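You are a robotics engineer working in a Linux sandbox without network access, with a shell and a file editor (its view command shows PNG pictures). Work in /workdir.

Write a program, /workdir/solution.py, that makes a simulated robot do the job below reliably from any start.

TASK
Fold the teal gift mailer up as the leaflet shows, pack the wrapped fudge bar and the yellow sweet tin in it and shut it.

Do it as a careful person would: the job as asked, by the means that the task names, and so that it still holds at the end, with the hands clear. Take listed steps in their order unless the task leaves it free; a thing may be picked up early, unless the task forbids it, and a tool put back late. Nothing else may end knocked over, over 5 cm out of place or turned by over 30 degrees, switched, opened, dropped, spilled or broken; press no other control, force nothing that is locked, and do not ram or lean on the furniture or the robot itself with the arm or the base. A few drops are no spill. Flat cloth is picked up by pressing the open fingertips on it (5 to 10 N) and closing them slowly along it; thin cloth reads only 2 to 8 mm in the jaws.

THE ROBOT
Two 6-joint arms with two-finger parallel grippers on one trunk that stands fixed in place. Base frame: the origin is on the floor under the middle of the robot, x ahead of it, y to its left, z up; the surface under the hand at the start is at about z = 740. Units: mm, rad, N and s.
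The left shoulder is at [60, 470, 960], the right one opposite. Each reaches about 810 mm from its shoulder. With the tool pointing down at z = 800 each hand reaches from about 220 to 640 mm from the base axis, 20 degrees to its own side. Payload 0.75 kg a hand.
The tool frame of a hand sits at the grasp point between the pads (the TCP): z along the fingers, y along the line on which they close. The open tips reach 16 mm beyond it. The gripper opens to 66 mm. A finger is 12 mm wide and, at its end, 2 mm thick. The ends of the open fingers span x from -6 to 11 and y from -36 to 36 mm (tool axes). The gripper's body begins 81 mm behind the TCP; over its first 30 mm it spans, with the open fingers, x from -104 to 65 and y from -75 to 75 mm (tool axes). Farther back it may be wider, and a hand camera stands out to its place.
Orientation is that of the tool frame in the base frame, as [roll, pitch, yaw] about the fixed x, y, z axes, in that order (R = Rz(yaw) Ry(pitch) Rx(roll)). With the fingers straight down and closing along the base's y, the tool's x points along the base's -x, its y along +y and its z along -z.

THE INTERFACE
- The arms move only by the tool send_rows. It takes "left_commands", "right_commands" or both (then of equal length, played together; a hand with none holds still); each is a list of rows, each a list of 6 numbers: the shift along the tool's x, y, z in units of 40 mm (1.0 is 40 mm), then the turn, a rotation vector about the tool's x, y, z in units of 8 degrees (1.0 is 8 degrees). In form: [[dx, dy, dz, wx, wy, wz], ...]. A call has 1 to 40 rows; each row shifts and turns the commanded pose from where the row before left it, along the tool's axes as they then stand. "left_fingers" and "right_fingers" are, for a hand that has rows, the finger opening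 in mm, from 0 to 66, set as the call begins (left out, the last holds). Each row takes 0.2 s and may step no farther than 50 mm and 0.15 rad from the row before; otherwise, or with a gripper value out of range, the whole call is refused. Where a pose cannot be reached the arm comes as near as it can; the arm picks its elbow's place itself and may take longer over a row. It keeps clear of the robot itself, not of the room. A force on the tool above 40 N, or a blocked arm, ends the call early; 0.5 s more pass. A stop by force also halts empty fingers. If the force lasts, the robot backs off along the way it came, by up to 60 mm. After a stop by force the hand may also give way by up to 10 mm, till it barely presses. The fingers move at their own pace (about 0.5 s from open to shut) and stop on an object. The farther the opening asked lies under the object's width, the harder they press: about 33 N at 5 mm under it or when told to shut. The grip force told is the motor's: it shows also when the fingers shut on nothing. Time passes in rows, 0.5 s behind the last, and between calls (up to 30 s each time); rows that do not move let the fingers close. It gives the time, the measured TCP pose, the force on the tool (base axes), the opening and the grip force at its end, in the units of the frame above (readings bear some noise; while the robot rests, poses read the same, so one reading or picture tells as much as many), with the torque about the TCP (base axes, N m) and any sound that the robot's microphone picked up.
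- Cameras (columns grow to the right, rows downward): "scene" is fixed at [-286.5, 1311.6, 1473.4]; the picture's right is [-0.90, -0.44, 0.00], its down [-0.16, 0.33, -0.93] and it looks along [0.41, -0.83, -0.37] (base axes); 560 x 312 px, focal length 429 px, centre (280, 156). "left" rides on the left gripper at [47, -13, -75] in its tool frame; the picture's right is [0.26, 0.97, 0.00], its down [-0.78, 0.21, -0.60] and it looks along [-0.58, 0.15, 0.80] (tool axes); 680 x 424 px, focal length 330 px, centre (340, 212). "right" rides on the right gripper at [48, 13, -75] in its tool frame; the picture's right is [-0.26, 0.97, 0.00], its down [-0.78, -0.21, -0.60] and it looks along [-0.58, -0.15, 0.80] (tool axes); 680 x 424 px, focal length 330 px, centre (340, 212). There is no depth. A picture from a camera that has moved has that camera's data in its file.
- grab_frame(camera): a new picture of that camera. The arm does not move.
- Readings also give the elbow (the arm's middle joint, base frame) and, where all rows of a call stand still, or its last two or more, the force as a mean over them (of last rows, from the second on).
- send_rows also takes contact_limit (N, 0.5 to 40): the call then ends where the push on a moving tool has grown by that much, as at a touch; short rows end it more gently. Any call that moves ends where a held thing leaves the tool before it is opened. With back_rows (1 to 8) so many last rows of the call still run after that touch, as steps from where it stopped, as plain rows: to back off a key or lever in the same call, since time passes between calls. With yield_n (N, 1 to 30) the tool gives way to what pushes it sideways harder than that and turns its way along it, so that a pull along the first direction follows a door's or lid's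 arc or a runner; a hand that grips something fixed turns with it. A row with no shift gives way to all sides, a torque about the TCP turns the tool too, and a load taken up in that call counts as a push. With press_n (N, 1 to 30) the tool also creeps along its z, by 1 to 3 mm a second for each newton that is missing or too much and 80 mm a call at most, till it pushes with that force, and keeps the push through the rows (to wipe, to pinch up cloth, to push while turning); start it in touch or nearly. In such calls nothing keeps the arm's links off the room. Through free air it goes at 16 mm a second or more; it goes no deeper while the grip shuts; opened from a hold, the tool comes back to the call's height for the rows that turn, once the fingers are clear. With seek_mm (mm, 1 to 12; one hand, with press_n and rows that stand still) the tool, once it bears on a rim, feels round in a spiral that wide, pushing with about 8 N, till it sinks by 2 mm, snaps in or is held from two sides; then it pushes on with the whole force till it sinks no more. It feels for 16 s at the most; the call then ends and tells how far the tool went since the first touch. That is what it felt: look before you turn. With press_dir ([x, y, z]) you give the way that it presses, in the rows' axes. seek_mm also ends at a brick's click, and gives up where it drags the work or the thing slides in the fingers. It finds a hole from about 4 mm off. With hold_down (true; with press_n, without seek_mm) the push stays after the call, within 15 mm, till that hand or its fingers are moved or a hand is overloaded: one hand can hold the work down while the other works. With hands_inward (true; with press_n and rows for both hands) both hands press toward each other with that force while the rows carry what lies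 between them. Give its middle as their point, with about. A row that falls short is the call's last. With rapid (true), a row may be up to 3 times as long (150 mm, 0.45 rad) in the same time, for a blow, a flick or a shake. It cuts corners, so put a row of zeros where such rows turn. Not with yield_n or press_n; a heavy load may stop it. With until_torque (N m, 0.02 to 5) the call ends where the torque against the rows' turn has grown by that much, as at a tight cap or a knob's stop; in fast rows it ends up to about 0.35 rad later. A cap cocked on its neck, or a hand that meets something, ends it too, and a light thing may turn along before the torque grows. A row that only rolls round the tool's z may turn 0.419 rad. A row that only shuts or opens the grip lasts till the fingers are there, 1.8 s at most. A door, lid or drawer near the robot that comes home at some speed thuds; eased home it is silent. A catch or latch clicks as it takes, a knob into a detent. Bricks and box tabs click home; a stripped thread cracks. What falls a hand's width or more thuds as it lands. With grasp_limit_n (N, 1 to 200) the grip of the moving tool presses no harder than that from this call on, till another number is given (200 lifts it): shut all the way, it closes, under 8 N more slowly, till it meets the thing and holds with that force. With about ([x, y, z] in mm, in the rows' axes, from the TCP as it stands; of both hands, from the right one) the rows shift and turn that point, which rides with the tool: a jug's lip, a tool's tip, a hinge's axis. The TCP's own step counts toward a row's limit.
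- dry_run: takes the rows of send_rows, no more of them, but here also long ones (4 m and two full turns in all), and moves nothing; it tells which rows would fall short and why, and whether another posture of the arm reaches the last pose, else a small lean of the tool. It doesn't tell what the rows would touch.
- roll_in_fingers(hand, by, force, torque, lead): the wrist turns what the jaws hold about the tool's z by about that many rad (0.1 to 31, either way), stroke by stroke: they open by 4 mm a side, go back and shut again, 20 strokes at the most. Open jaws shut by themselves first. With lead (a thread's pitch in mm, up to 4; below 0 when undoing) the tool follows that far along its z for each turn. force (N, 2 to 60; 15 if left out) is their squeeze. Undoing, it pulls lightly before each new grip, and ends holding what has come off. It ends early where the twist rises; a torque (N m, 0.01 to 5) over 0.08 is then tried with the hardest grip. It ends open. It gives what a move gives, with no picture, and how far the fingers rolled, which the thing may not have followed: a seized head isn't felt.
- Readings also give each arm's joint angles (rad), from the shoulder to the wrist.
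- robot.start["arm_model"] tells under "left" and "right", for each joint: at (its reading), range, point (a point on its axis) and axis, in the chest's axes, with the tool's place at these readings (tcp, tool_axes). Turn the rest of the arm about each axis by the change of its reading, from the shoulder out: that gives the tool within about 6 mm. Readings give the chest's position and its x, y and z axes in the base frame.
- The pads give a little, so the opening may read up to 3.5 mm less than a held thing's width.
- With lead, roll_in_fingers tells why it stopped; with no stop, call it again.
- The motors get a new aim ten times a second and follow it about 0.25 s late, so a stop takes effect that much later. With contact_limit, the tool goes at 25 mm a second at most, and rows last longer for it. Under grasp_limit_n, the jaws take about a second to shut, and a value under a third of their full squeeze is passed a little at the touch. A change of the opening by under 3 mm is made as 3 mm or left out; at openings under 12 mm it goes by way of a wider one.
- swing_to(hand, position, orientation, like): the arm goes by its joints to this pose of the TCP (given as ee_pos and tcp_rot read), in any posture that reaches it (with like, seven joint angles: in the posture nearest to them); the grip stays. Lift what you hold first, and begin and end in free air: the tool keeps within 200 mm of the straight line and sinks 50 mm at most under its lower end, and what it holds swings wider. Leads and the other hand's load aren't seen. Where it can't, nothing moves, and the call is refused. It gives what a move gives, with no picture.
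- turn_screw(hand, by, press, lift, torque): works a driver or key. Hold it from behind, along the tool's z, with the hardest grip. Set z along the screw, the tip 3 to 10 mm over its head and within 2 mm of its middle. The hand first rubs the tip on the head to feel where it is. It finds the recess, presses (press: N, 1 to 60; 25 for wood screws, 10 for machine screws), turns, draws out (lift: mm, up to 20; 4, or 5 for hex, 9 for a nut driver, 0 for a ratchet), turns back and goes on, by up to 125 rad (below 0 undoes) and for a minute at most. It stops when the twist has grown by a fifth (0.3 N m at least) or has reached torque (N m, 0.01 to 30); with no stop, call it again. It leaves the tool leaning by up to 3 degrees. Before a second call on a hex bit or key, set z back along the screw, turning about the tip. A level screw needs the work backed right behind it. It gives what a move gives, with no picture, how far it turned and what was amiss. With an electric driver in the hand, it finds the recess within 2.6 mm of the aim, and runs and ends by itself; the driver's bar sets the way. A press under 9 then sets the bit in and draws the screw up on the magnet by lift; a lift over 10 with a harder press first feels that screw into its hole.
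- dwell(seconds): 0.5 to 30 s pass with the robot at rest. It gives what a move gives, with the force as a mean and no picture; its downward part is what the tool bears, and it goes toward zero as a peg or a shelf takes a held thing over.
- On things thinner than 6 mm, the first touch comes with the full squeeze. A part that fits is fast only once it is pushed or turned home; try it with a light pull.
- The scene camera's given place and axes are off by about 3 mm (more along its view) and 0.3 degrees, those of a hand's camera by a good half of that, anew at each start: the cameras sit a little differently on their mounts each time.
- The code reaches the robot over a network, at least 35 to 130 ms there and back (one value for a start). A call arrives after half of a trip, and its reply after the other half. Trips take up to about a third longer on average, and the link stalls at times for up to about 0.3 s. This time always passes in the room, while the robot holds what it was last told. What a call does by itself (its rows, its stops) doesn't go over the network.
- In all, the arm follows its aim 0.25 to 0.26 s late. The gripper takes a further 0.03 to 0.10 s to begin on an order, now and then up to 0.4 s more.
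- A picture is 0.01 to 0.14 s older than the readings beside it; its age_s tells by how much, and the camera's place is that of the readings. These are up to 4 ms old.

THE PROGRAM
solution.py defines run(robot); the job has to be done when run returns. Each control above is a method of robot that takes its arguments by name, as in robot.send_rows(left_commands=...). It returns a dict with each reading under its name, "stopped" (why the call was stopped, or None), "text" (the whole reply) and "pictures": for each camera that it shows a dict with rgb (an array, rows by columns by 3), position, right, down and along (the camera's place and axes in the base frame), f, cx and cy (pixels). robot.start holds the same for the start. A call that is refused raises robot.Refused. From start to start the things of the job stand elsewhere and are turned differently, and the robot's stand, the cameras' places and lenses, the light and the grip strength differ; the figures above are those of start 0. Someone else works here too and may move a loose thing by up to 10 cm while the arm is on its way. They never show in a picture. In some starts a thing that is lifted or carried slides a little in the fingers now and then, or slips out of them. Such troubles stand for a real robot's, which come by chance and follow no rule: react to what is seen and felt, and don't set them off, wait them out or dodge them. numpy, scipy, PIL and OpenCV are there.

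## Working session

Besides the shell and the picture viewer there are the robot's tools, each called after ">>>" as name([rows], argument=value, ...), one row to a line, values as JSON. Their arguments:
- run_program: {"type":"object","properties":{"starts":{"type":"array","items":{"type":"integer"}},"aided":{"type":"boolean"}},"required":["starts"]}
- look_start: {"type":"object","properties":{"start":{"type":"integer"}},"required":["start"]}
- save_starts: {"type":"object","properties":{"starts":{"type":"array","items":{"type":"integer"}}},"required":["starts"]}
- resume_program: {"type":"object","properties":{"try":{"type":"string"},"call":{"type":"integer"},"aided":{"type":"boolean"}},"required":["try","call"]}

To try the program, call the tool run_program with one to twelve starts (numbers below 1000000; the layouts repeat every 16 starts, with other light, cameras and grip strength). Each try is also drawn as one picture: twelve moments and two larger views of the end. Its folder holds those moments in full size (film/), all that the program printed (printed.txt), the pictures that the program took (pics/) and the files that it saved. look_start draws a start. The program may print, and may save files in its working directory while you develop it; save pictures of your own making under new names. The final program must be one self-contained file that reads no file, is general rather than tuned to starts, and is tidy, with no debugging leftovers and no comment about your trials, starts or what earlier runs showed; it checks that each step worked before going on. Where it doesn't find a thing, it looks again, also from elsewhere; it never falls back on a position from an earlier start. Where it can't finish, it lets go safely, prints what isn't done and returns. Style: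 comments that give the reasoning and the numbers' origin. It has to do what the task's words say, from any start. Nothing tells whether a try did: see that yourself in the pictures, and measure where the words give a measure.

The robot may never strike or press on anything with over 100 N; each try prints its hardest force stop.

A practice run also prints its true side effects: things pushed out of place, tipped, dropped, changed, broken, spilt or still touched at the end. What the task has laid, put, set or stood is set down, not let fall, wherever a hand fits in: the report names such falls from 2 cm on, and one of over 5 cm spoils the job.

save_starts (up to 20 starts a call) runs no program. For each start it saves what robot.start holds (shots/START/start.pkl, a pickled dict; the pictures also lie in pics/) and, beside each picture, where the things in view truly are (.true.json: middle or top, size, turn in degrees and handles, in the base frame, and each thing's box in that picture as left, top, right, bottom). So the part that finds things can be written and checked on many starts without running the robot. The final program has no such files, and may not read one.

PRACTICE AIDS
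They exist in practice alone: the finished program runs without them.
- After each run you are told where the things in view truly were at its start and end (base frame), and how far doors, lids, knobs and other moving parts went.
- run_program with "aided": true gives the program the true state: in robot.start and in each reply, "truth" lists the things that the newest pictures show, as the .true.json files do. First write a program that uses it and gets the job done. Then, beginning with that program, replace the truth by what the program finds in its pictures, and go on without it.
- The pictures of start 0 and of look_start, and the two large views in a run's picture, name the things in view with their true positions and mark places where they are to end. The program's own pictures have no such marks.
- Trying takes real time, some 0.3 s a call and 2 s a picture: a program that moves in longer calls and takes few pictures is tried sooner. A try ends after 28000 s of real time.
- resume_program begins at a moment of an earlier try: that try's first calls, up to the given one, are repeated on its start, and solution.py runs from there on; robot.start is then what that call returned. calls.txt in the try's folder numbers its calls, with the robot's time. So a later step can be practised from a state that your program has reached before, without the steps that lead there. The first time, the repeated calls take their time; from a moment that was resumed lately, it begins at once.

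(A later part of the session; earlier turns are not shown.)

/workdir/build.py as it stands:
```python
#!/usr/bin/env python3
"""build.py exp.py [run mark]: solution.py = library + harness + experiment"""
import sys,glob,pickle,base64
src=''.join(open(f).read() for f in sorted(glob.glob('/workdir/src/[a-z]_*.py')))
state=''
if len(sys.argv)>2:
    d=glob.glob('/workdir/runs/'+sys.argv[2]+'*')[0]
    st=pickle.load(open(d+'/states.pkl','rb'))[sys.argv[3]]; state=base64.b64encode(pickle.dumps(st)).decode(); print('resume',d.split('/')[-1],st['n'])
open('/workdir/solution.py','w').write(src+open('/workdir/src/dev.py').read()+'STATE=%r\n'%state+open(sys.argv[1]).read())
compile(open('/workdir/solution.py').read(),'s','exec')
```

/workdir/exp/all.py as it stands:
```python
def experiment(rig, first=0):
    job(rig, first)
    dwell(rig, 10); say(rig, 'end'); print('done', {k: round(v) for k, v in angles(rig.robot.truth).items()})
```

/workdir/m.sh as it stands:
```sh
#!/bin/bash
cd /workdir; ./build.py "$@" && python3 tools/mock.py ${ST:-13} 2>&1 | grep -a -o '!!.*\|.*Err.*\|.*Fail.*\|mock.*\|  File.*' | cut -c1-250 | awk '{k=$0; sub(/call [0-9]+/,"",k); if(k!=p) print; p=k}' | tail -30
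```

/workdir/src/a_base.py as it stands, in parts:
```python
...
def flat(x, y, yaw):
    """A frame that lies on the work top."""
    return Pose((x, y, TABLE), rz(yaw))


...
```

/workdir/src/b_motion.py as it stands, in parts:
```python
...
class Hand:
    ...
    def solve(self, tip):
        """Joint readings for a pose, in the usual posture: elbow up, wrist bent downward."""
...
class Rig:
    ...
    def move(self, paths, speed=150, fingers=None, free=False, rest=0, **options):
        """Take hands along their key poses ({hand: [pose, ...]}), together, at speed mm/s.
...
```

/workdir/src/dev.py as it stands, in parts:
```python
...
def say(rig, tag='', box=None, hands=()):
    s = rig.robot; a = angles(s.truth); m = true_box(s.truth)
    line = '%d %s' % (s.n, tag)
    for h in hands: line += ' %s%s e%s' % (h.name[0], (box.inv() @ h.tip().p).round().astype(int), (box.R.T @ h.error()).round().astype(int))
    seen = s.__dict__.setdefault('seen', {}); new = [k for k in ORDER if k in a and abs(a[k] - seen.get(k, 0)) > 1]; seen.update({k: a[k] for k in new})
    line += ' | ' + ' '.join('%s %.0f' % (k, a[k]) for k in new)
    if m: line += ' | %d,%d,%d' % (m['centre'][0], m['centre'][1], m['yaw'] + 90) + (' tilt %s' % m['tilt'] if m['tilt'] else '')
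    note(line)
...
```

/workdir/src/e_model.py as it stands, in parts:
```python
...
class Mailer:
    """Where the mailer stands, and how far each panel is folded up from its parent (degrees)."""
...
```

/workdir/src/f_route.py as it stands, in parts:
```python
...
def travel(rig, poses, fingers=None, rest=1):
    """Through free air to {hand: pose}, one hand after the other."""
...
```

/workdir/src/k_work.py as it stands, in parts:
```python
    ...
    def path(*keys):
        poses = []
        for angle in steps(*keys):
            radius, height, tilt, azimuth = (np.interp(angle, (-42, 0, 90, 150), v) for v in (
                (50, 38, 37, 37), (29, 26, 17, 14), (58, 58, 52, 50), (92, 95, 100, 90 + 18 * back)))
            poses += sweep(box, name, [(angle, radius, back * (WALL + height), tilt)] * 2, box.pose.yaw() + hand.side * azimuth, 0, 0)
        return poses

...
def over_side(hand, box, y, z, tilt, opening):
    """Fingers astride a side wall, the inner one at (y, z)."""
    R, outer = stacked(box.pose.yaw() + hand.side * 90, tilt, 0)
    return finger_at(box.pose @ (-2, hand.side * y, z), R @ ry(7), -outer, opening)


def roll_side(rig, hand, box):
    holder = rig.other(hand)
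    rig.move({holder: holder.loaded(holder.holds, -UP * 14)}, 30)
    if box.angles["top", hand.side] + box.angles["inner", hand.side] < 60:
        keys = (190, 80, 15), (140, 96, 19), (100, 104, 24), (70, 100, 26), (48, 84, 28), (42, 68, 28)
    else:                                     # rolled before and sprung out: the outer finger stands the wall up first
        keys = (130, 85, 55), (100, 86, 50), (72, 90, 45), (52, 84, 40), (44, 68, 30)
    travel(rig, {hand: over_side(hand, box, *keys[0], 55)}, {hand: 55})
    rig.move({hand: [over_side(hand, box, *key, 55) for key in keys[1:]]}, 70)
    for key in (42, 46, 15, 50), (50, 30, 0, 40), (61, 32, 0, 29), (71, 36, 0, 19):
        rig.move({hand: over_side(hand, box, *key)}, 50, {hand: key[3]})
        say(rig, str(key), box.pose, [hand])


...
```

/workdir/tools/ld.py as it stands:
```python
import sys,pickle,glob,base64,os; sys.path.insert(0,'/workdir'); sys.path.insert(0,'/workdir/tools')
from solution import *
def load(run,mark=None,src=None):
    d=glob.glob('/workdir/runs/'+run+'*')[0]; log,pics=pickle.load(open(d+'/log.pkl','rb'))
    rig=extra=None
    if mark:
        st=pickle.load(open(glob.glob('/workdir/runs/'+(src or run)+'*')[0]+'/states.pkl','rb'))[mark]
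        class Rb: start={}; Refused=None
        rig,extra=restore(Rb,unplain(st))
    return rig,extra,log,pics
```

```bash
cd /workdir && cat > /tmp/e.py <<'E'
import sys; sys.path.insert(0,'/workdir/tools'); from ed import *
cut('k_work','        keys = (190, 80, 15), (140, 96, 19)','    for key in (42, 46, 15, 50)','''        opening, keys = 55, [(190, 80, 15), (140, 96, 19), (100, 104, 24), (70, 100, 26), (48, 84, 28), (42, 68, 28)]
    else:                                     # rolled before and sprung out, it leans lower
        opening, keys = 45, [(105, 100, 25), (102, 63, 25), (51, 63, 25)]
    travel(rig, {hand: over_side(hand, box, *keys[0], opening)}, {hand: opening})
    rig.move({hand: [over_side(hand, box, *key, opening) for key in keys[1:]]}, 70)
    say(rig, 'over', box.pose, [hand])
''')
E
python3 /tmp/e.py; cat > /tmp/a.py <<'E'
import sys; sys.path.insert(0,'/workdir/tools')
from ld import *
np.set_printoptions(precision=2)
rig,_,log,_=load('061_start0','raising the right wall')
for hand,box in (rig.right,Mailer(flat(390,0,0))),(rig.left,Mailer(flat(400,-20,0))):
    for k in [(105, 100, 25), (102, 63, 25), (51, 63, 25)]: print(hand.solve(over_side(hand,box,*k,45)))
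E
./m.sh exp/all.py; python3 /tmp/a.py;  python3 tools/mock.py 13 | grep -a -o "==.*\|telling.*" | tr '\n' ';'
```

```text
!! call 79 {'right wrist leaflet': 10}
!! call 81 {'right wrist leaflet': 8}
!! call 85 {'right wrist leaflet': 0}
!! call 95 {'left rail platform': 10}
!! call 96 {'left rail platform': 8}
!! call 102 {'left rail platform': 8, 'hands': 14}
!! call 103 {'left rail platform': 8, 'hands': 13}
!! call 105 {'left rail platform': 8, 'hands': 14}
!! call 106 {'left rail platform': 10}
!! call 118 {'left d405 platform': 4}
mock time 930 s, 413 calls
(array([ 0.7 ,  0.36,  1.92,  0.51,  0.5 , -2.84]), np.float64(0.0003300113791233061))
(array([ 0.71,  0.45,  1.93,  0.6 ,  0.41, -2.94]), np.float64(0.004244130167757525))
(array([ 0.8 ,  0.53,  1.77,  0.47,  0.45, -2.73]), np.float64(0.0011346404777647725))
(array([ 0.72,  0.42,  1.82,  0.47,  0.55, -2.7 ]), np.float64(0.021890620894282398))
(array([ 0.73,  0.5 ,  1.83,  0.54,  0.46, -2.78]), np.float64(0.0011713039611811664))
(array([ 0.81,  0.59,  1.66,  0.43,  0.51, -2.58]), np.float64(0.0001962687790832785))
telling 0 0;telling 0 0;telling 0 0;== bending the tuck flap;telling 1696 1696;== raising the back wall;telling 8496 18896;== bending the front wall;telling 2064 2064;== creasing the back wall;telling 21712 32496;== raising the front wall;telling 9088 13664;== folding the left front ear;telling 0 0;telling 0 0;telling 1824 1824;== folding the left back ear;telling 1408 2000;== folding the right front ear;telling 0 0;telling 0 0;telling 1792 1792;== folding the right back ear;telling 704 1984;== standing the back wall;telling 1616 1616;== raising the right wall;telling 3040 12592;== locking the right wall;telling 0 0;telling 8448 18080;== raising the left wall;telling 0 0;telling 0 0;telling 9968 9968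;== locking the left wall;telling 1616 10336;== opening the lid;telling 0 0;telling 15696 16928;telling 0 0;telling 0 0;telling 0 0;== folding the tuck flap;telling 0 0;telling 8048 14848;telling 1968 10192;== folding the wings;telling 496 496;telling 4800 5760;== shutting the lid;telling 13216 25408;/workdir/solution.py:269: RuntimeWarning: divide by zero encountered in divide
  self.way = np.clip(lead / friction, -1, 1)
```

```bash
cd /workdir && ./build.py exp/all.py
```

```text
(no output)
```

>>> run_program(starts=[0,4,6,7,8,9,11,12,26,19,21,29], aided=true)

```text
start 0: the program ran to its end; ended at 1130 s after 530 calls; force stops 0; side effects: none; picture: runs/062_start0/film.png
truly, at the start (base frame, mm): teal gift mailer middle [428.0, -168.0, 741.0], turned -125.0 degrees; wrapped fudge bar middle [351.0, 206.0, 749.0], turned 28.0 degrees; teal gift mailer inside top [431.0, -170.0, 743.0], turned -125.0 degrees; yellow sweet tin middle [446.0, 108.0, 749.0], turned 41.0 degrees; teal gift mailer right outer wall middle [359.0, -265.0, 741.0], turned to -0.0 degrees (shut 90.0, open 0.0); teal gift mailer right front ear middle [298.0, -209.0, 741.0], turned to -0.0 degrees (shut 90.0, open 0.0); teal gift mailer front wall middle [359.0, -120.0, 741.0], turned to 0.0 degrees (shut 90.0, open 0.0); teal gift mailer right wall top middle [339.0, -293.0, 741.0], turned to 0.0 degrees (shut 90.0, open 0.0); teal gift mailer right back ear middle [432.0, -304.0, 741.0], turned to 0.0 degrees (shut 90.0, open 0.0); teal gift mailer right inner wall middle [320.0, -320.0, 741.0], turned to 0.0 degrees (shut 90.0, open 0.0); teal gift mailer back wall middle [496.0, -217.0, 741.0], turned to -0.0 degrees (shut 90.0, open 0.0); teal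 gift mailer left front ear middle [423.0, -32.0, 741.0], turned to -0.0 degrees (shut 90.0, open 0.0); teal gift mailer left outer wall middle [497.0, -71.0, 741.0], turned to -0.0 degrees (shut 90.0, open 0.0); teal gift mailer right lid wing middle [506.0, -346.0, 741.0], turned to 0.0 degrees (shut 90.0, open 0.0); teal gift mailer lid middle [564.0, -264.0, 741.0], turned to -0.0 degrees (shut 90.0, open 0.0); teal gift mailer left back ear middle [558.0, -127.0, 741.0], turned to 0.0 degrees (shut 90.0, open 0.0)
truly, at the end (base frame, mm): teal gift mailer middle [389.0, 93.0, 741.0], turned -93.0 degrees; teal gift mailer left wall top middle [393.0, 178.0, 803.0], turned to 87.3 degrees (shut 90.0, open 0.0); teal gift mailer left lid wing middle [394.0, 165.0, 778.0], turned to 103.2 degrees (shut 90.0, open 0.0); teal gift mailer lid middle [389.0, 93.0, 800.0], turned to 91.3 degrees (shut 90.0, open 0.0); teal gift mailer left outer wall middle [393.0, 181.0, 772.0], turned to 89.5 degrees (shut 90.0, open 0.0); teal gift mailer left inner wall middle [393.0, 174.0, 773.0], turned to 92.0 degrees (shut 90.0, open 0.0); teal gift mailer front wall middle [335.0, 96.0, 772.0], turned to 89.2 degrees (shut 90.0, open 0.0); teal gift mailer tuck flap middle [338.0, 96.0, 771.0], turned to 88.3 degrees (shut 90.0, open 0.0); teal gift mailer back wall middle [442.0, 90.0, 772.0], turned to 91.2 degrees (shut 90.0, open 0.0); teal gift mailer right wall top middle [385.0, 8.0, 802.0], turned to 92.5 degrees (shut 90.0, open 0.0); teal gift mailer right inner wall middle [385.0, 12.0, 772.0], turned to 86.8 degrees (shut 90.0, open 0.0); teal gift mailer right outer wall middle [384.0, 5.0, 772.0], turned to 89.6 degrees (shut 90.0, open 0.0); leaflet middle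 [580.0, -599.0, 873.0], turned -102.0 degrees
truly, parts that move: teal gift mailer right outer wall turns from 90 (shut) to 0 (open) degrees: -0 at the start, -0 to 90.4 on the way, 89.6 at the end; teal gift mailer right front ear turns from 90 (shut) to 0 (open) degrees: -0 at the start, -43 to 160.6 on the way, 89.5 at the end; teal gift mailer front wall turns from 90 (shut) to 0 (open) degrees: 0 at the start, 0 to 150.7 on the way, 89.2 at the end; teal gift mailer right wall top turns from 90 (shut) to 0 (open) degrees: 0 at the start, -0.2 to 93.5 on the way, 92.5 at the end; teal gift mailer right back ear turns from 90 (shut) to 0 (open) degrees: 0 at the start, -40.1 to 157.7 on the way, 89.5 at the end; teal gift mailer right inner wall turns from 90 (shut) to 0 (open) degrees: 0 at the start, 0 to 110.8 on the way, 86.8 at the end; teal gift mailer back wall turns from 90 (shut) to 0 (open) degrees: -0 at the start, -0 to 152.2 on the way, 91.2 at the end; teal gift mailer left front ear turns from 90 (shut) to 0 (open) degrees: -0 at the start, -43 to 155.5 on the way, 89.5 at the end
Trying again: a hand was held up on its way
done {'lT': 87, 'lFE': 90, 'lW': 103, 'LID': 91, 'lO': 90, 'lI': 92, 'lBE': 90, 'FW': 89, 'TF': 88, 'BW': 91, 'rT': 92, 'rW': 91}
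tries 20 trouble 1

start 4: the program ran to its end; ended at 1189 s after 552 calls; force stops 0; side effects: none; picture: runs/062_start4/film.png
truly, at the start (base frame, mm): teal gift mailer middle [272.0, -151.0, 741.0], turned -93.0 degrees; wrapped fudge bar middle [307.0, 142.0, 749.0], turned 5.0 degrees; teal gift mailer inside top [276.0, -151.0, 743.0], turned -93.0 degrees; yellow sweet tin middle [496.0, 116.0, 749.0], turned 43.0 degrees; teal gift mailer right lid wing middle [433.0, -259.0, 741.0], turned to 0.0 degrees (shut 90.0, open 0.0); teal gift mailer right back ear middle [349.0, -263.0, 741.0], turned to 0.0 degrees (shut 90.0, open 0.0); teal gift mailer left inner wall middle [281.0, 35.0, 741.0], turned to 0.0 degrees (shut 90.0, open 0.0); teal gift mailer lid middle [438.0, -159.0, 741.0], turned to -0.0 degrees (shut 90.0, open 0.0); teal gift mailer tuck flap middle [516.0, -163.0, 741.0], turned to -0.0 degrees (shut 90.0, open 0.0); teal gift mailer left wall top middle [279.0, 2.0, 741.0], turned to 0.0 degrees (shut 90.0, open 0.0); teal gift mailer left back ear middle [360.0, -47.0, 741.0], turned to 0.0 degrees (shut 90.0, open 0.0); teal gift mailer left lid wing middle [443.0, -60.0, 741.0], turned to 0.0 degrees (shut 90.0, open 0.0); teal gift mailer left outer wall middle [278.0, -32.0, 741.0], turned to -0.0 degrees (shut 90.0, open 0.0); teal gift mailer back wall middle [356.0, -155.0, 741.0], turned to -0.0 degrees (shut 90.0, open 0.0); teal gift mailer right wall top middle [264.0, -304.0, 741.0], turned to 0.0 degrees (shut 90.0, open 0.0); teal gift mailer right outer wall middle [266.0, -270.0, 741.0], turned to -0.0 degrees (shut 90.0, open 0.0)
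truly, at the end (base frame, mm): teal gift mailer middle [389.0, 90.0, 741.0], turned -93.0 degrees; teal gift mailer left wall top middle [393.0, 175.0, 803.0], turned to 87.4 degrees (shut 90.0, open 0.0); teal gift mailer left lid wing middle [394.0, 162.0, 778.0], turned to 103.2 degrees (shut 90.0, open 0.0); teal gift mailer left outer wall middle [394.0, 178.0, 772.0], turned to 89.5 degrees (shut 90.0, open 0.0); teal gift mailer left inner wall middle [393.0, 171.0, 773.0], turned to 91.9 degrees (shut 90.0, open 0.0); teal gift mailer lid middle [390.0, 90.0, 800.0], turned to 91.3 degrees (shut 90.0, open 0.0); teal gift mailer front wall middle [335.0, 93.0, 772.0], turned to 89.2 degrees (shut 90.0, open 0.0); teal gift mailer tuck flap middle [338.0, 93.0, 771.0], turned to 88.3 degrees (shut 90.0, open 0.0); teal gift mailer back wall middle [442.0, 87.0, 772.0], turned to 91.2 degrees (shut 90.0, open 0.0); teal gift mailer right wall top middle [385.0, 5.0, 803.0], turned to 90.2 degrees (shut 90.0, open 0.0); teal gift mailer right lid wing middle [387.0, 14.0, 778.0], turned to 92.2 degrees (shut 90.0, open 0.0); teal gift mailer right inner wall middle [385.0, 9.0, 773.0], turned to 89.1 degrees (shut 90.0, open 0.0); teal gift mailer right outer wall middle [385.0, 2.0, 772.0], turned to 89.5 degrees (shut 90.0, open 0.0); leaflet middle [578.0, -569.0, 873.0], turned -85.0 degrees
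truly, parts that move: teal gift mailer right lid wing turns from 90 (shut) to 0 (open) degrees: 0 at the start, 0 to 172 on the way, 92.2 at the end; teal gift mailer right back ear turns from 90 (shut) to 0 (open) degrees: 0 at the start, -37.3 to 159.3 on the way, 89.5 at the end; teal gift mailer left inner wall turns from 90 (shut) to 0 (open) degrees: 0 at the start, 0 to 107.8 on the way, 91.9 at the end; teal gift mailer lid turns from 90 (shut) to 0 (open) degrees: -0 at the start, -56.5 to 91.4 on the way, 91.3 at the end; teal gift mailer tuck flap turns from 90 (shut) to 0 (open) degrees: -0 at the start, -0 to 142.9 on the way, 88.3 at the end; teal gift mailer left wall top turns from 90 (shut) to 0 (open) degrees: 0 at the start, -0.1 to 99.6 on the way, 87.4 at the end; teal gift mailer left back ear turns from 90 (shut) to 0 (open) degrees: 0 at the start, -37.3 to 155.8 on the way, 89.5 at the end; teal gift mailer left lid wing turns from 90 (shut) to 0 (open) degrees: 0 at the start, -13.8 to 172 on the way, 103.2 at the end
done {'lT': 87, 'lFE': 90, 'lW': 103, 'lO': 90, 'lI': 92, 'LID': 91, 'lBE': 90, 'FW': 89, 'TF': 88, 'BW': 91, 'rT': 90, 'rW': 92}
tries 21 trouble 0

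start 6: the program ran to its end; ended at 1263 s after 565 calls; force stops 0; side effects: none; picture: runs/062_start6/film.png
truly, at the start (base frame, mm): teal gift mailer middle [368.0, -170.0, 741.0], turned -88.0 degrees; wrapped fudge bar middle [337.0, 178.0, 749.0], turned -28.0 degrees; teal gift mailer inside top [372.0, -170.0, 743.0], turned -88.0 degrees; yellow sweet tin middle [469.0, 84.0, 749.0], turned 2.0 degrees; teal gift mailer left inner wall middle [363.0, 16.0, 741.0], turned to 0.0 degrees (shut 90.0, open 0.0); teal gift mailer left wall top middle [364.0, -18.0, 741.0], turned to 0.0 degrees (shut 90.0, open 0.0); teal gift mailer left outer wall middle [365.0, -51.0, 741.0], turned to -0.0 degrees (shut 90.0, open 0.0); teal gift mailer right outer wall middle [372.0, -289.0, 741.0], turned to -0.0 degrees (shut 90.0, open 0.0); teal gift mailer right front ear middle [289.0, -281.0, 741.0], turned to -0.0 degrees (shut 90.0, open 0.0); teal gift mailer front wall middle [285.0, -173.0, 741.0], turned to 0.0 degrees (shut 90.0, open 0.0); teal gift mailer right wall top middle [373.0, -323.0, 741.0], turned to 0.0 degrees (shut 90.0, open 0.0); teal gift mailer left front ear middle [283.0, -64.0, 741.0], turned to -0.0 degrees (shut 90.0, open 0.0); teal gift mailer left back ear middle [448.0, -60.0, 741.0], turned to 0.0 degrees (shut 90.0, open 0.0); teal gift mailer right inner wall middle [373.0, -356.0, 741.0], turned to 0.0 degrees (shut 90.0, open 0.0); teal gift mailer right back ear middle [454.0, -277.0, 741.0], turned to 0.0 degrees (shut 90.0, open 0.0); teal gift mailer back wall middle [453.0, -168.0, 741.0], turned to -0.0 degrees (shut 90.0, open 0.0)
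truly, at the end (base frame, mm): teal gift mailer left wall top middle [389.0, 168.0, 803.0], turned to 88.7 degrees (shut 90.0, open 0.0); teal gift mailer left lid wing middle [390.0, 155.0, 779.0], turned to 103.3 degrees (shut 90.0, open 0.0); teal gift mailer left outer wall middle [390.0, 172.0, 772.0], turned to 89.5 degrees (shut 90.0, open 0.0); teal gift mailer lid middle [384.0, 83.0, 800.0], turned to 91.1 degrees (shut 90.0, open 0.0); teal gift mailer front wall middle [330.0, 87.0, 772.0], turned to 89.3 degrees (shut 90.0, open 0.0); teal gift mailer tuck flap middle [333.0, 87.0, 771.0], turned to 88.5 degrees (shut 90.0, open 0.0); teal gift mailer back wall middle [437.0, 80.0, 772.0], turned to 91.1 degrees (shut 90.0, open 0.0); teal gift mailer right wall top middle [378.0, -2.0, 803.0], turned to 84.6 degrees (shut 90.0, open 0.0); leaflet middle [526.0, -539.0, 873.0], turned -96.0 degrees; teal gift mailer right inner wall middle [378.0, 2.0, 773.0], turned to 94.7 degrees (shut 90.0, open 0.0); teal gift mailer right outer wall middle [378.0, -5.0, 772.0], turned to 89.6 degrees (shut 90.0, open 0.0)
truly, parts that move: teal gift mailer left inner wall turns from 90 (shut) to 0 (open) degrees: 0 at the start, 0 to 115.9 on the way, 90.6 at the end; teal gift mailer left wall top turns from 90 (shut) to 0 (open) degrees: 0 at the start, -0.3 to 99.7 on the way, 88.7 at the end; teal gift mailer left outer wall turns from 90 (shut) to 0 (open) degrees: -0 at the start, -0 to 90.4 on the way, 89.5 at the end; teal gift mailer right outer wall turns from 90 (shut) to 0 (open) degrees: -0 at the start, -0.1 to 90.4 on the way, 89.6 at the end; teal gift mailer right front ear turns from 90 (shut) to 0 (open) degrees: -0 at the start, -27.1 to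 159 on the way, 89.5 at the end; teal gift mailer front wall turns from 90 (shut) to 0 (open) degrees: 0 at the start, 0 to 146.3 on the way, 89.3 at the end; teal gift mailer right wall top turns from 90 (shut) to 0 (open) degrees: 0 at the start, 0 to 90.5 on the way, 84.6 at the end; teal gift mailer left front ear turns from 90 (shut) to 0 (open) degrees: -0 at the start, -27.1 to 155 on the way, 89.5 at the end
done {'lT': 89, 'lFE': 90, 'lW': 103, 'lO': 90, 'lI': 91, 'LID': 91, 'lBE': 90, 'FW': 89, 'TF': 88, 'BW': 91, 'rT': 85}
tries 19 trouble 0

start 7: the program ran to its end; ended at 1128 s after 531 calls; force stops 0; side effects: none; picture: runs/062_start7/film.png
truly, at the start (base frame, mm): teal gift mailer middle [349.0, -185.0, 741.0], turned -93.0 degrees; wrapped fudge bar middle [279.0, 118.0, 749.0], turned 13.0 degrees; teal gift mailer inside top [353.0, -185.0, 743.0], turned -93.0 degrees; yellow sweet tin middle [489.0, 167.0, 749.0], turned 29.0 degrees; teal gift mailer left inner wall middle [360.0, 1.0, 741.0], turned to 0.0 degrees (shut 90.0, open 0.0); teal gift mailer left wall top middle [358.0, -33.0, 741.0], turned to 0.0 degrees (shut 90.0, open 0.0); teal gift mailer left outer wall middle [356.0, -66.0, 741.0], turned to -0.0 degrees (shut 90.0, open 0.0); teal gift mailer front wall middle [266.0, -180.0, 741.0], turned to 0.0 degrees (shut 90.0, open 0.0); teal gift mailer left front ear middle [273.0, -72.0, 741.0], turned to -0.0 degrees (shut 90.0, open 0.0); teal gift mailer left back ear middle [438.0, -82.0, 741.0], turned to 0.0 degrees (shut 90.0, open 0.0); teal gift mailer back wall middle [433.0, -190.0, 741.0], turned to -0.0 degrees (shut 90.0, open 0.0); teal gift mailer right front ear middle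 [260.0, -289.0, 741.0], turned to -0.0 degrees (shut 90.0, open 0.0); teal gift mailer right outer wall middle [342.0, -304.0, 741.0], turned to -0.0 degrees (shut 90.0, open 0.0); teal gift mailer right back ear middle [425.0, -298.0, 741.0], turned to 0.0 degrees (shut 90.0, open 0.0); teal gift mailer right wall top middle [340.0, -338.0, 741.0], turned to 0.0 degrees (shut 90.0, open 0.0); teal gift mailer left lid wing middle [522.0, -96.0, 741.0], turned to 0.0 degrees (shut 90.0, open 0.0)
truly, at the end (base frame, mm): teal gift mailer left wall top middle [388.0, 175.0, 803.0], turned to 87.4 degrees (shut 90.0, open 0.0); teal gift mailer left lid wing middle [388.0, 162.0, 778.0], turned to 101.8 degrees (shut 90.0, open 0.0); teal gift mailer left outer wall middle [389.0, 178.0, 772.0], turned to 89.5 degrees (shut 90.0, open 0.0); teal gift mailer lid middle [382.0, 90.0, 800.0], turned to 91.4 degrees (shut 90.0, open 0.0); teal gift mailer left inner wall middle [388.0, 171.0, 773.0], turned to 91.9 degrees (shut 90.0, open 0.0); teal gift mailer front wall middle [327.0, 94.0, 772.0], turned to 89.2 degrees (shut 90.0, open 0.0); teal gift mailer tuck flap middle [330.0, 94.0, 771.0], turned to 88.2 degrees (shut 90.0, open 0.0); teal gift mailer back wall middle [434.0, 85.0, 772.0], turned to 91.1 degrees (shut 90.0, open 0.0); teal gift mailer right wall top middle [374.0, 5.0, 803.0], turned to 86.5 degrees (shut 90.0, open 0.0); teal gift mailer right inner wall middle [374.0, 9.0, 773.0], turned to 92.9 degrees (shut 90.0, open 0.0); teal gift mailer right outer wall middle [374.0, 2.0, 772.0], turned to 89.6 degrees (shut 90.0, open 0.0); leaflet middle [533.0, -555.0, 873.0], turned -96.0 degrees
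truly, parts that move: teal gift mailer left inner wall turns from 90 (shut) to 0 (open) degrees: 0 at the start, -0.1 to 112.4 on the way, 91.9 at the end; teal gift mailer left wall top turns from 90 (shut) to 0 (open) degrees: 0 at the start, -0.1 to 99.5 on the way, 87.4 at the end; teal gift mailer left outer wall turns from 90 (shut) to 0 (open) degrees: -0 at the start, -0 to 90.4 on the way, 89.5 at the end; teal gift mailer front wall turns from 90 (shut) to 0 (open) degrees: 0 at the start, 0 to 150.9 on the way, 89.2 at the end; teal gift mailer left front ear turns from 90 (shut) to 0 (open) degrees: -0 at the start, -43.9 to 162.7 on the way, 89.5 at the end; teal gift mailer left back ear turns from 90 (shut) to 0 (open) degrees: 0 at the start, -39.7 to 155.7 on the way, 89.5 at the end; teal gift mailer back wall turns from 90 (shut) to 0 (open) degrees: -0 at the start, -0 to 151.9 on the way, 91.1 at the end; teal gift mailer right front ear turns from 90 (shut) to 0 (open) degrees: -0 at the start, -43.9 to 154.7 on the way, 89.5 at the end
done {'lT': 87, 'lFE': 90, 'lW': 102, 'lO': 90, 'LID': 91, 'lI': 92, 'FW': 89, 'lBE': 90, 'TF': 88, 'BW': 91, 'rT': 86, 'rW': 91}
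tries 19 trouble 0

start 8: the program ran to its end; ended at 1110 s after 506 calls; force stops 0; side effects: none; picture: runs/062_start8/film.png
truly, at the start (base frame, mm): teal gift mailer middle [327.0, -101.0, 741.0], turned -84.0 degrees; wrapped fudge bar middle [305.0, 221.0, 749.0], turned -18.0 degrees; teal gift mailer inside top [331.0, -100.0, 743.0], turned -84.0 degrees; yellow sweet tin middle [497.0, 180.0, 749.0], turned -5.0 degrees; teal gift mailer left inner wall middle [309.0, 84.0, 741.0], turned to 0.0 degrees (shut 90.0, open 0.0); teal gift mailer left wall top middle [312.0, 51.0, 741.0], turned to 0.0 degrees (shut 90.0, open 0.0); teal gift mailer left outer wall middle [315.0, 18.0, 741.0], turned to -0.0 degrees (shut 90.0, open 0.0); teal gift mailer left back ear middle [399.0, 16.0, 741.0], turned to 0.0 degrees (shut 90.0, open 0.0); teal gift mailer right outer wall middle [339.0, -219.0, 741.0], turned to -0.0 degrees (shut 90.0, open 0.0); teal gift mailer right front ear middle [256.0, -217.0, 741.0], turned to -0.0 degrees (shut 90.0, open 0.0); teal gift mailer front wall middle [244.0, -109.0, 741.0], turned to 0.0 degrees (shut 90.0, open 0.0); teal gift mailer right wall top middle [343.0, -253.0, 741.0], turned to 0.0 degrees (shut 90.0, open 0.0); teal gift mailer right back ear middle [420.0, -200.0, 741.0], turned to 0.0 degrees (shut 90.0, open 0.0); teal gift mailer back wall middle [411.0, -92.0, 741.0], turned to -0.0 degrees (shut 90.0, open 0.0); teal gift mailer left lid wing middle [483.0, 15.0, 741.0], turned to 0.0 degrees (shut 90.0, open 0.0); teal gift mailer right inner wall middle [346.0, -286.0, 741.0], turned to 0.0 degrees (shut 90.0, open 0.0)
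truly, at the end (base frame, mm): teal gift mailer middle [386.0, 90.0, 741.0], turned -95.0 degrees; teal gift mailer left wall top middle [394.0, 175.0, 803.0], turned to 86.8 degrees (shut 90.0, open 0.0); teal gift mailer left front ear middle [364.0, 178.0, 771.0], turned to 89.5 degrees (shut 90.0, open 0.0); teal gift mailer left lid wing middle [394.0, 162.0, 779.0], turned to 103.0 degrees (shut 90.0, open 0.0); teal gift mailer lid middle [387.0, 90.0, 801.0], turned to 90.7 degrees (shut 90.0, open 0.0); teal gift mailer left outer wall middle [395.0, 179.0, 772.0], turned to 89.6 degrees (shut 90.0, open 0.0); teal gift mailer left inner wall middle [394.0, 171.0, 773.0], turned to 92.5 degrees (shut 90.0, open 0.0); teal gift mailer tuck flap middle [336.0, 95.0, 772.0], turned to 88.8 degrees (shut 90.0, open 0.0); teal gift mailer front wall middle [333.0, 95.0, 772.0], turned to 89.2 degrees (shut 90.0, open 0.0); teal gift mailer right wall top middle [379.0, 6.0, 803.0], turned to 85.4 degrees (shut 90.0, open 0.0); teal gift mailer back wall middle [439.0, 86.0, 772.0], turned to 91.1 degrees (shut 90.0, open 0.0); teal gift mailer right inner wall middle [379.0, 9.0, 773.0], turned to 93.9 degrees (shut 90.0, open 0.0); teal gift mailer right outer wall middle [378.0, 2.0, 772.0], turned to 89.6 degrees (shut 90.0, open 0.0); leaflet middle [532.0, -599.0, 873.0], turned -78.0 degrees
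truly, parts that move: teal gift mailer left inner wall turns from 90 (shut) to 0 (open) degrees: 0 at the start, -0.1 to 115.8 on the way, 92.5 at the end; teal gift mailer left wall top turns from 90 (shut) to 0 (open) degrees: 0 at the start, 0 to 99.7 on the way, 86.8 at the end; teal gift mailer left outer wall turns from 90 (shut) to 0 (open) degrees: -0 at the start, -0 to 90.4 on the way, 89.6 at the end; teal gift mailer left back ear turns from 90 (shut) to 0 (open) degrees: 0 at the start, -35.7 to 155.5 on the way, 89.5 at the end; teal gift mailer right outer wall turns from 90 (shut) to 0 (open) degrees: -0 at the start, -0 to 90.4 on the way, 89.6 at the end; teal gift mailer right front ear turns from 90 (shut) to 0 (open) degrees: -0 at the start, -45.8 to 153.8 on the way, 89.5 at the end; teal gift mailer front wall turns from 90 (shut) to 0 (open) degrees: 0 at the start, 0 to 151.4 on the way, 89.2 at the end; teal gift mailer right wall top turns from 90 (shut) to 0 (open) degrees: 0 at the start, 0 to 87 on the way, 85.4 at the end
done {'lT': 87, 'lFE': 90, 'lW': 103, 'LID': 91, 'lO': 90, 'lI': 92, 'TF': 89, 'FW': 89, 'lBE': 90, 'rT': 85, 'BW': 91, 'rW': 92}
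tries 19 trouble 0

start 9: the program ran to its end; ended at 1098 s after 512 calls; force stops 0; side effects: none; picture: runs/062_start9/film.png
truly, at the start (base frame, mm): teal gift mailer middle [316.0, -120.0, 741.0], turned -73.0 degrees; wrapped fudge bar middle [336.0, 177.0, 749.0], turned 16.0 degrees; teal gift mailer inside top [320.0, -119.0, 743.0], turned -73.0 degrees; yellow sweet tin middle [525.0, 184.0, 749.0], turned 1.0 degrees; teal gift mailer right back ear middle [427.0, -200.0, 741.0], turned to 0.0 degrees (shut 90.0, open 0.0); teal gift mailer right outer wall middle [351.0, -234.0, 741.0], turned to -0.0 degrees (shut 90.0, open 0.0); teal gift mailer back wall middle [396.0, -96.0, 741.0], turned to -0.0 degrees (shut 90.0, open 0.0); teal gift mailer right wall top middle [361.0, -266.0, 741.0], turned to 0.0 degrees (shut 90.0, open 0.0); teal gift mailer right inner wall middle [370.0, -298.0, 741.0], turned to 0.0 degrees (shut 90.0, open 0.0); teal gift mailer right lid wing middle [504.0, -166.0, 741.0], turned to 0.0 degrees (shut 90.0, open 0.0); teal gift mailer right front ear middle [269.0, -248.0, 741.0], turned to -0.0 degrees (shut 90.0, open 0.0); teal gift mailer lid middle [475.0, -71.0, 741.0], turned to -0.0 degrees (shut 90.0, open 0.0); teal gift mailer front wall middle [236.0, -145.0, 741.0], turned to 0.0 degrees (shut 90.0, open 0.0); teal gift mailer left back ear middle [363.0, 8.0, 741.0], turned to 0.0 degrees (shut 90.0, open 0.0); teal gift mailer left outer wall middle [281.0, -6.0, 741.0], turned to -0.0 degrees (shut 90.0, open 0.0); teal gift mailer left lid wing middle [446.0, 24.0, 741.0], turned to 0.0 degrees (shut 90.0, open 0.0)
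truly, at the end (base frame, mm): teal gift mailer middle [384.0, 84.0, 741.0], turned -91.0 degrees; teal gift mailer left wall top middle [385.0, 170.0, 803.0], turned to 87.9 degrees (shut 90.0, open 0.0); teal gift mailer left outer wall middle [385.0, 173.0, 772.0], turned to 89.5 degrees (shut 90.0, open 0.0); teal gift mailer left inner wall middle [385.0, 166.0, 773.0], turned to 91.4 degrees (shut 90.0, open 0.0); teal gift mailer lid middle [384.0, 84.0, 800.0], turned to 91.4 degrees (shut 90.0, open 0.0); teal gift mailer front wall middle [330.0, 85.0, 772.0], turned to 89.2 degrees (shut 90.0, open 0.0); teal gift mailer tuck flap middle [333.0, 85.0, 771.0], turned to 88.2 degrees (shut 90.0, open 0.0); teal gift mailer back wall middle [437.0, 84.0, 772.0], turned to 91.2 degrees (shut 90.0, open 0.0); teal gift mailer right wall top middle [383.0, -1.0, 802.0], turned to 90.5 degrees (shut 90.0, open 0.0); teal gift mailer right lid wing middle [384.0, 7.0, 778.0], turned to 90.0 degrees (shut 90.0, open 0.0); teal gift mailer right inner wall middle [383.0, 3.0, 772.0], turned to 88.8 degrees (shut 90.0, open 0.0); teal gift mailer right outer wall middle [383.0, -4.0, 772.0], turned to 89.5 degrees (shut 90.0, open 0.0); leaflet middle [621.0, -547.0, 873.0], turned -98.0 degrees
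truly, parts that move: teal gift mailer right back ear turns from 90 (shut) to 0 (open) degrees: 0 at the start, -36.9 to 159.7 on the way, 89.5 at the end; teal gift mailer right outer wall turns from 90 (shut) to 0 (open) degrees: -0 at the start, -0 to 90.4 on the way, 89.5 at the end; teal gift mailer back wall turns from 90 (shut) to 0 (open) degrees: -0 at the start, -0 to 151.2 on the way, 91.2 at the end; teal gift mailer right wall top turns from 90 (shut) to 0 (open) degrees: 0 at the start, -0.1 to 95.6 on the way, 90.5 at the end; teal gift mailer right inner wall turns from 90 (shut) to 0 (open) degrees: 0 at the start, -0.1 to 111.5 on the way, 88.8 at the end; teal gift mailer right lid wing turns from 90 (shut) to 0 (open) degrees: 0 at the start, 0 to 172 on the way, 90 at the end; teal gift mailer right front ear turns from 90 (shut) to 0 (open) degrees: -0 at the start, -42.3 to 152.9 on the way, 89.5 at the end; teal gift mailer lid turns from 90 (shut) to 0 (open) degrees: -0 at the start, -57.3 to 91.4 on the way, 91.4 at the end
done {'lT': 88, 'lFE': 90, 'lW': 103, 'lO': 90, 'lI': 91, 'LID': 91, 'lBE': 90, 'FW': 89, 'TF': 88, 'BW': 91, 'rT': 90, 'rW': 90}
tries 18 trouble 0

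start 11: the program ran to its end; ended at 1126 s after 515 calls; force stops 0; side effects: none; picture: runs/062_start11/film.png
truly, at the start (base frame, mm): teal gift mailer middle [287.0, -144.0, 741.0], turned -103.0 degrees; wrapped fudge bar middle [329.0, 167.0, 749.0], turned 12.0 degrees; teal gift mailer inside top [291.0, -145.0, 743.0], turned -103.0 degrees; yellow sweet tin middle [569.0, 105.0, 749.0], turned -5.0 degrees; teal gift mailer left inner wall middle [330.0, 37.0, 741.0], turned to 0.0 degrees (shut 90.0, open 0.0); teal gift mailer left wall top middle [322.0, 4.0, 741.0], turned to 0.0 degrees (shut 90.0, open 0.0); teal gift mailer back wall middle [369.0, -164.0, 741.0], turned to -0.0 degrees (shut 90.0, open 0.0); teal gift mailer left outer wall middle [314.0, -29.0, 741.0], turned to -0.0 degrees (shut 90.0, open 0.0); teal gift mailer right outer wall middle [259.0, -260.0, 741.0], turned to -0.0 degrees (shut 90.0, open 0.0); teal gift mailer front wall middle [205.0, -125.0, 741.0], turned to -0.0 degrees (shut 90.0, open 0.0); teal gift mailer right back ear middle [342.0, -269.0, 741.0], turned to 0.0 degrees (shut 90.0, open 0.0); teal gift mailer left back ear middle [392.0, -58.0, 741.0], turned to 0.0 degrees (shut 90.0, open 0.0); teal gift mailer left front ear middle [232.0, -20.0, 741.0], turned to -0.0 degrees (shut 90.0, open 0.0); teal gift mailer lid middle [449.0, -183.0, 741.0], turned to -0.0 degrees (shut 90.0, open 0.0); teal gift mailer right wall top middle [251.0, -293.0, 741.0], turned to 0.0 degrees (shut 90.0, open 0.0); teal gift mailer right front ear middle [181.0, -231.0, 741.0], turned to -0.0 degrees (shut 90.0, open 0.0)
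truly, at the end (base frame, mm): teal gift mailer middle [381.0, 81.0, 741.0], turned -93.0 degrees; teal gift mailer left wall top middle [386.0, 167.0, 803.0], turned to 85.7 degrees (shut 90.0, open 0.0); teal gift mailer left lid wing middle [386.0, 153.0, 778.0], turned to 103.0 degrees (shut 90.0, open 0.0); teal gift mailer left outer wall middle [386.0, 170.0, 772.0], turned to 89.6 degrees (shut 90.0, open 0.0); teal gift mailer left inner wall middle [385.0, 163.0, 773.0], turned to 93.6 degrees (shut 90.0, open 0.0); teal gift mailer lid middle [382.0, 81.0, 800.0], turned to 91.4 degrees (shut 90.0, open 0.0); teal gift mailer front wall middle [328.0, 84.0, 772.0], turned to 89.3 degrees (shut 90.0, open 0.0); teal gift mailer tuck flap middle [331.0, 84.0, 771.0], turned to 88.2 degrees (shut 90.0, open 0.0); teal gift mailer back wall middle [434.0, 79.0, 772.0], turned to 91.1 degrees (shut 90.0, open 0.0); teal gift mailer right wall top middle [377.0, -4.0, 803.0], turned to 86.1 degrees (shut 90.0, open 0.0); teal gift mailer right lid wing middle [379.0, 5.0, 778.0], turned to 90.7 degrees (shut 90.0, open 0.0); teal gift mailer right inner wall middle [378.0, 0.0, 773.0], turned to 93.2 degrees (shut 90.0, open 0.0); leaflet middle [540.0, -551.0, 873.0], turned -101.0 degrees; teal gift mailer right outer wall middle [377.0, -7.0, 772.0], turned to 89.6 degrees (shut 90.0, open 0.0)
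truly, parts that move: teal gift mailer left inner wall turns from 90 (shut) to 0 (open) degrees: 0 at the start, 0 to 117 on the way, 93.6 at the end; teal gift mailer left wall top turns from 90 (shut) to 0 (open) degrees: 0 at the start, -0.1 to 99.7 on the way, 85.7 at the end; teal gift mailer back wall turns from 90 (shut) to 0 (open) degrees: -0 at the start, -0 to 148.2 on the way, 91.1 at the end; teal gift mailer left outer wall turns from 90 (shut) to 0 (open) degrees: -0 at the start, -0 to 90.4 on the way, 89.6 at the end; teal gift mailer right outer wall turns from 90 (shut) to 0 (open) degrees: -0 at the start, -0 to 90.4 on the way, 89.6 at the end; teal gift mailer front wall turns from 90 (shut) to 0 (open) degrees: -0 at the start, -0 to 149.8 on the way, 89.3 at the end; teal gift mailer right back ear turns from 90 (shut) to 0 (open) degrees: 0 at the start, -27.4 to 158.3 on the way, 89.5 at the end; teal gift mailer left back ear turns from 90 (shut) to 0 (open) degrees: 0 at the start, -27.4 to 156.5 on the way, 89.5 at the end
done {'lT': 86, 'lFE': 90, 'lW': 103, 'lO': 90, 'lI': 94, 'LID': 91, 'lBE': 90, 'FW': 89, 'TF': 88, 'BW': 91, 'rT': 86, 'rW': 91}
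tries 18 trouble 0

start 12: the program ran to its end; ended at 1058 s after 504 calls; force stops 0; side effects: none; picture: runs/062_start12/film.png
truly, at the start (base frame, mm): teal gift mailer middle [349.0, -175.0, 741.0], turned -76.0 degrees; wrapped fudge bar middle [269.0, 102.0, 749.0], turned 1.0 degrees; teal gift mailer inside top [352.0, -174.0, 743.0], turned -76.0 degrees; yellow sweet tin middle [557.0, 113.0, 749.0], turned -1.0 degrees; teal gift mailer right outer wall middle [378.0, -290.0, 741.0], turned to -0.0 degrees (shut 90.0, open 0.0); teal gift mailer right wall top middle [386.0, -323.0, 741.0], turned to 0.0 degrees (shut 90.0, open 0.0); teal gift mailer left inner wall middle [302.0, 6.0, 741.0], turned to 0.0 degrees (shut 90.0, open 0.0); teal gift mailer right inner wall middle [395.0, -355.0, 741.0], turned to 0.0 degrees (shut 90.0, open 0.0); teal gift mailer right back ear middle [455.0, -259.0, 741.0], turned to 0.0 degrees (shut 90.0, open 0.0); teal gift mailer right front ear middle [295.0, -300.0, 741.0], turned to -0.0 degrees (shut 90.0, open 0.0); teal gift mailer left wall top middle [311.0, -27.0, 741.0], turned to 0.0 degrees (shut 90.0, open 0.0); teal gift mailer left outer wall middle [319.0, -59.0, 741.0], turned to -0.0 degrees (shut 90.0, open 0.0); teal gift mailer left back ear middle [402.0, -49.0, 741.0], turned to 0.0 degrees (shut 90.0, open 0.0); teal gift mailer back wall middle [430.0, -154.0, 741.0], turned to -0.0 degrees (shut 90.0, open 0.0); teal gift mailer front wall middle [267.0, -196.0, 741.0], turned to 0.0 degrees (shut 90.0, open 0.0); teal gift mailer right lid wing middle [535.0, -230.0, 741.0], turned to 0.0 degrees (shut 90.0, open 0.0)
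truly, at the end (base frame, mm): teal gift mailer middle [370.0, 88.0, 741.0], turned -95.0 degrees; wrapped fudge bar middle [344.0, 99.0, 752.0], turned -96.0 degrees; teal gift mailer inside top [374.0, 87.0, 743.0], turned -95.0 degrees; yellow sweet tin middle [388.0, 62.0, 752.0], turned -95.0 degrees; teal gift mailer tuck flap middle [406.0, 85.0, 915.0], turned to 73.7 degrees (shut 90.0, open 0.0); teal gift mailer left lid wing middle [411.0, 156.0, 856.0], turned to 103.6 degrees (shut 90.0, open 0.0); teal gift mailer left wall top middle [377.0, 172.0, 803.0], turned to 88.1 degrees (shut 90.0, open 0.0); teal gift mailer lid middle [427.0, 83.0, 854.0], turned to -5.3 degrees (shut 90.0, open 0.0); teal gift mailer left outer wall middle [377.0, 176.0, 772.0], turned to 89.5 degrees (shut 90.0, open 0.0); teal gift mailer left inner wall middle [376.0, 169.0, 773.0], turned to 91.2 degrees (shut 90.0, open 0.0); teal gift mailer front wall middle [316.0, 92.0, 772.0], turned to 89.6 degrees (shut 90.0, open 0.0); teal gift mailer back wall middle [423.0, 83.0, 772.0], turned to 90.6 degrees (shut 90.0, open 0.0); teal gift mailer right lid wing middle [412.0, -15.0, 855.0], turned to 16.5 degrees (shut 90.0, open 0.0); teal gift mailer right wall top middle [363.0, 3.0, 803.0], turned to 86.7 degrees (shut 90.0, open 0.0); teal gift mailer right inner wall middle [363.0, 6.0, 773.0], turned to 92.6 degrees (shut 90.0, open 0.0); teal gift mailer right outer wall middle [362.0, -1.0, 772.0], turned to 89.5 degrees (shut 90.0, open 0.0)
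truly, parts that move: teal gift mailer right outer wall turns from 90 (shut) to 0 (open) degrees: -0 at the start, -0 to 90.4 on the way, 89.5 at the end; teal gift mailer right wall top turns from 90 (shut) to 0 (open) degrees: 0 at the start, 0 to 86.9 on the way, 86.7 at the end; teal gift mailer left inner wall turns from 90 (shut) to 0 (open) degrees: 0 at the start, 0 to 116.2 on the way, 91.2 at the end; teal gift mailer right inner wall turns from 90 (shut) to 0 (open) degrees: 0 at the start, -0.1 to 111.2 on the way, 92.6 at the end; teal gift mailer right back ear turns from 90 (shut) to 0 (open) degrees: 0 at the start, -32.5 to 156.3 on the way, 89.5 at the end; teal gift mailer right front ear turns from 90 (shut) to 0 (open) degrees: -0 at the start, -43.6 to 158 on the way, 89.5 at the end; teal gift mailer left wall top turns from 90 (shut) to 0 (open) degrees: 0 at the start, 0 to 99.7 on the way, 88.1 at the end; teal gift mailer left outer wall turns from 90 (shut) to 0 (open) degrees: -0 at the start, -0.3 to 90.4 on the way, 89.5 at the end
Trying again: the wing is not in the fingers
Trying again: the left hand cannot reach [374. 217. 929.]
Trying again: the left hand cannot reach [419. 237. 912.]
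Trying again: the left hand cannot reach [374. 217. 929.]
FAILED folding the wings did not work [('experiment', 2129), ('job', 1974), ('<lambda>', 1968), ('shut_lid', 1957), ('until', 1826)]
tries 21 trouble 4

start 26: the program ran to its end; ended at 1083 s after 505 calls; force stops 0; side effects: none; picture: runs/062_start26/film.png
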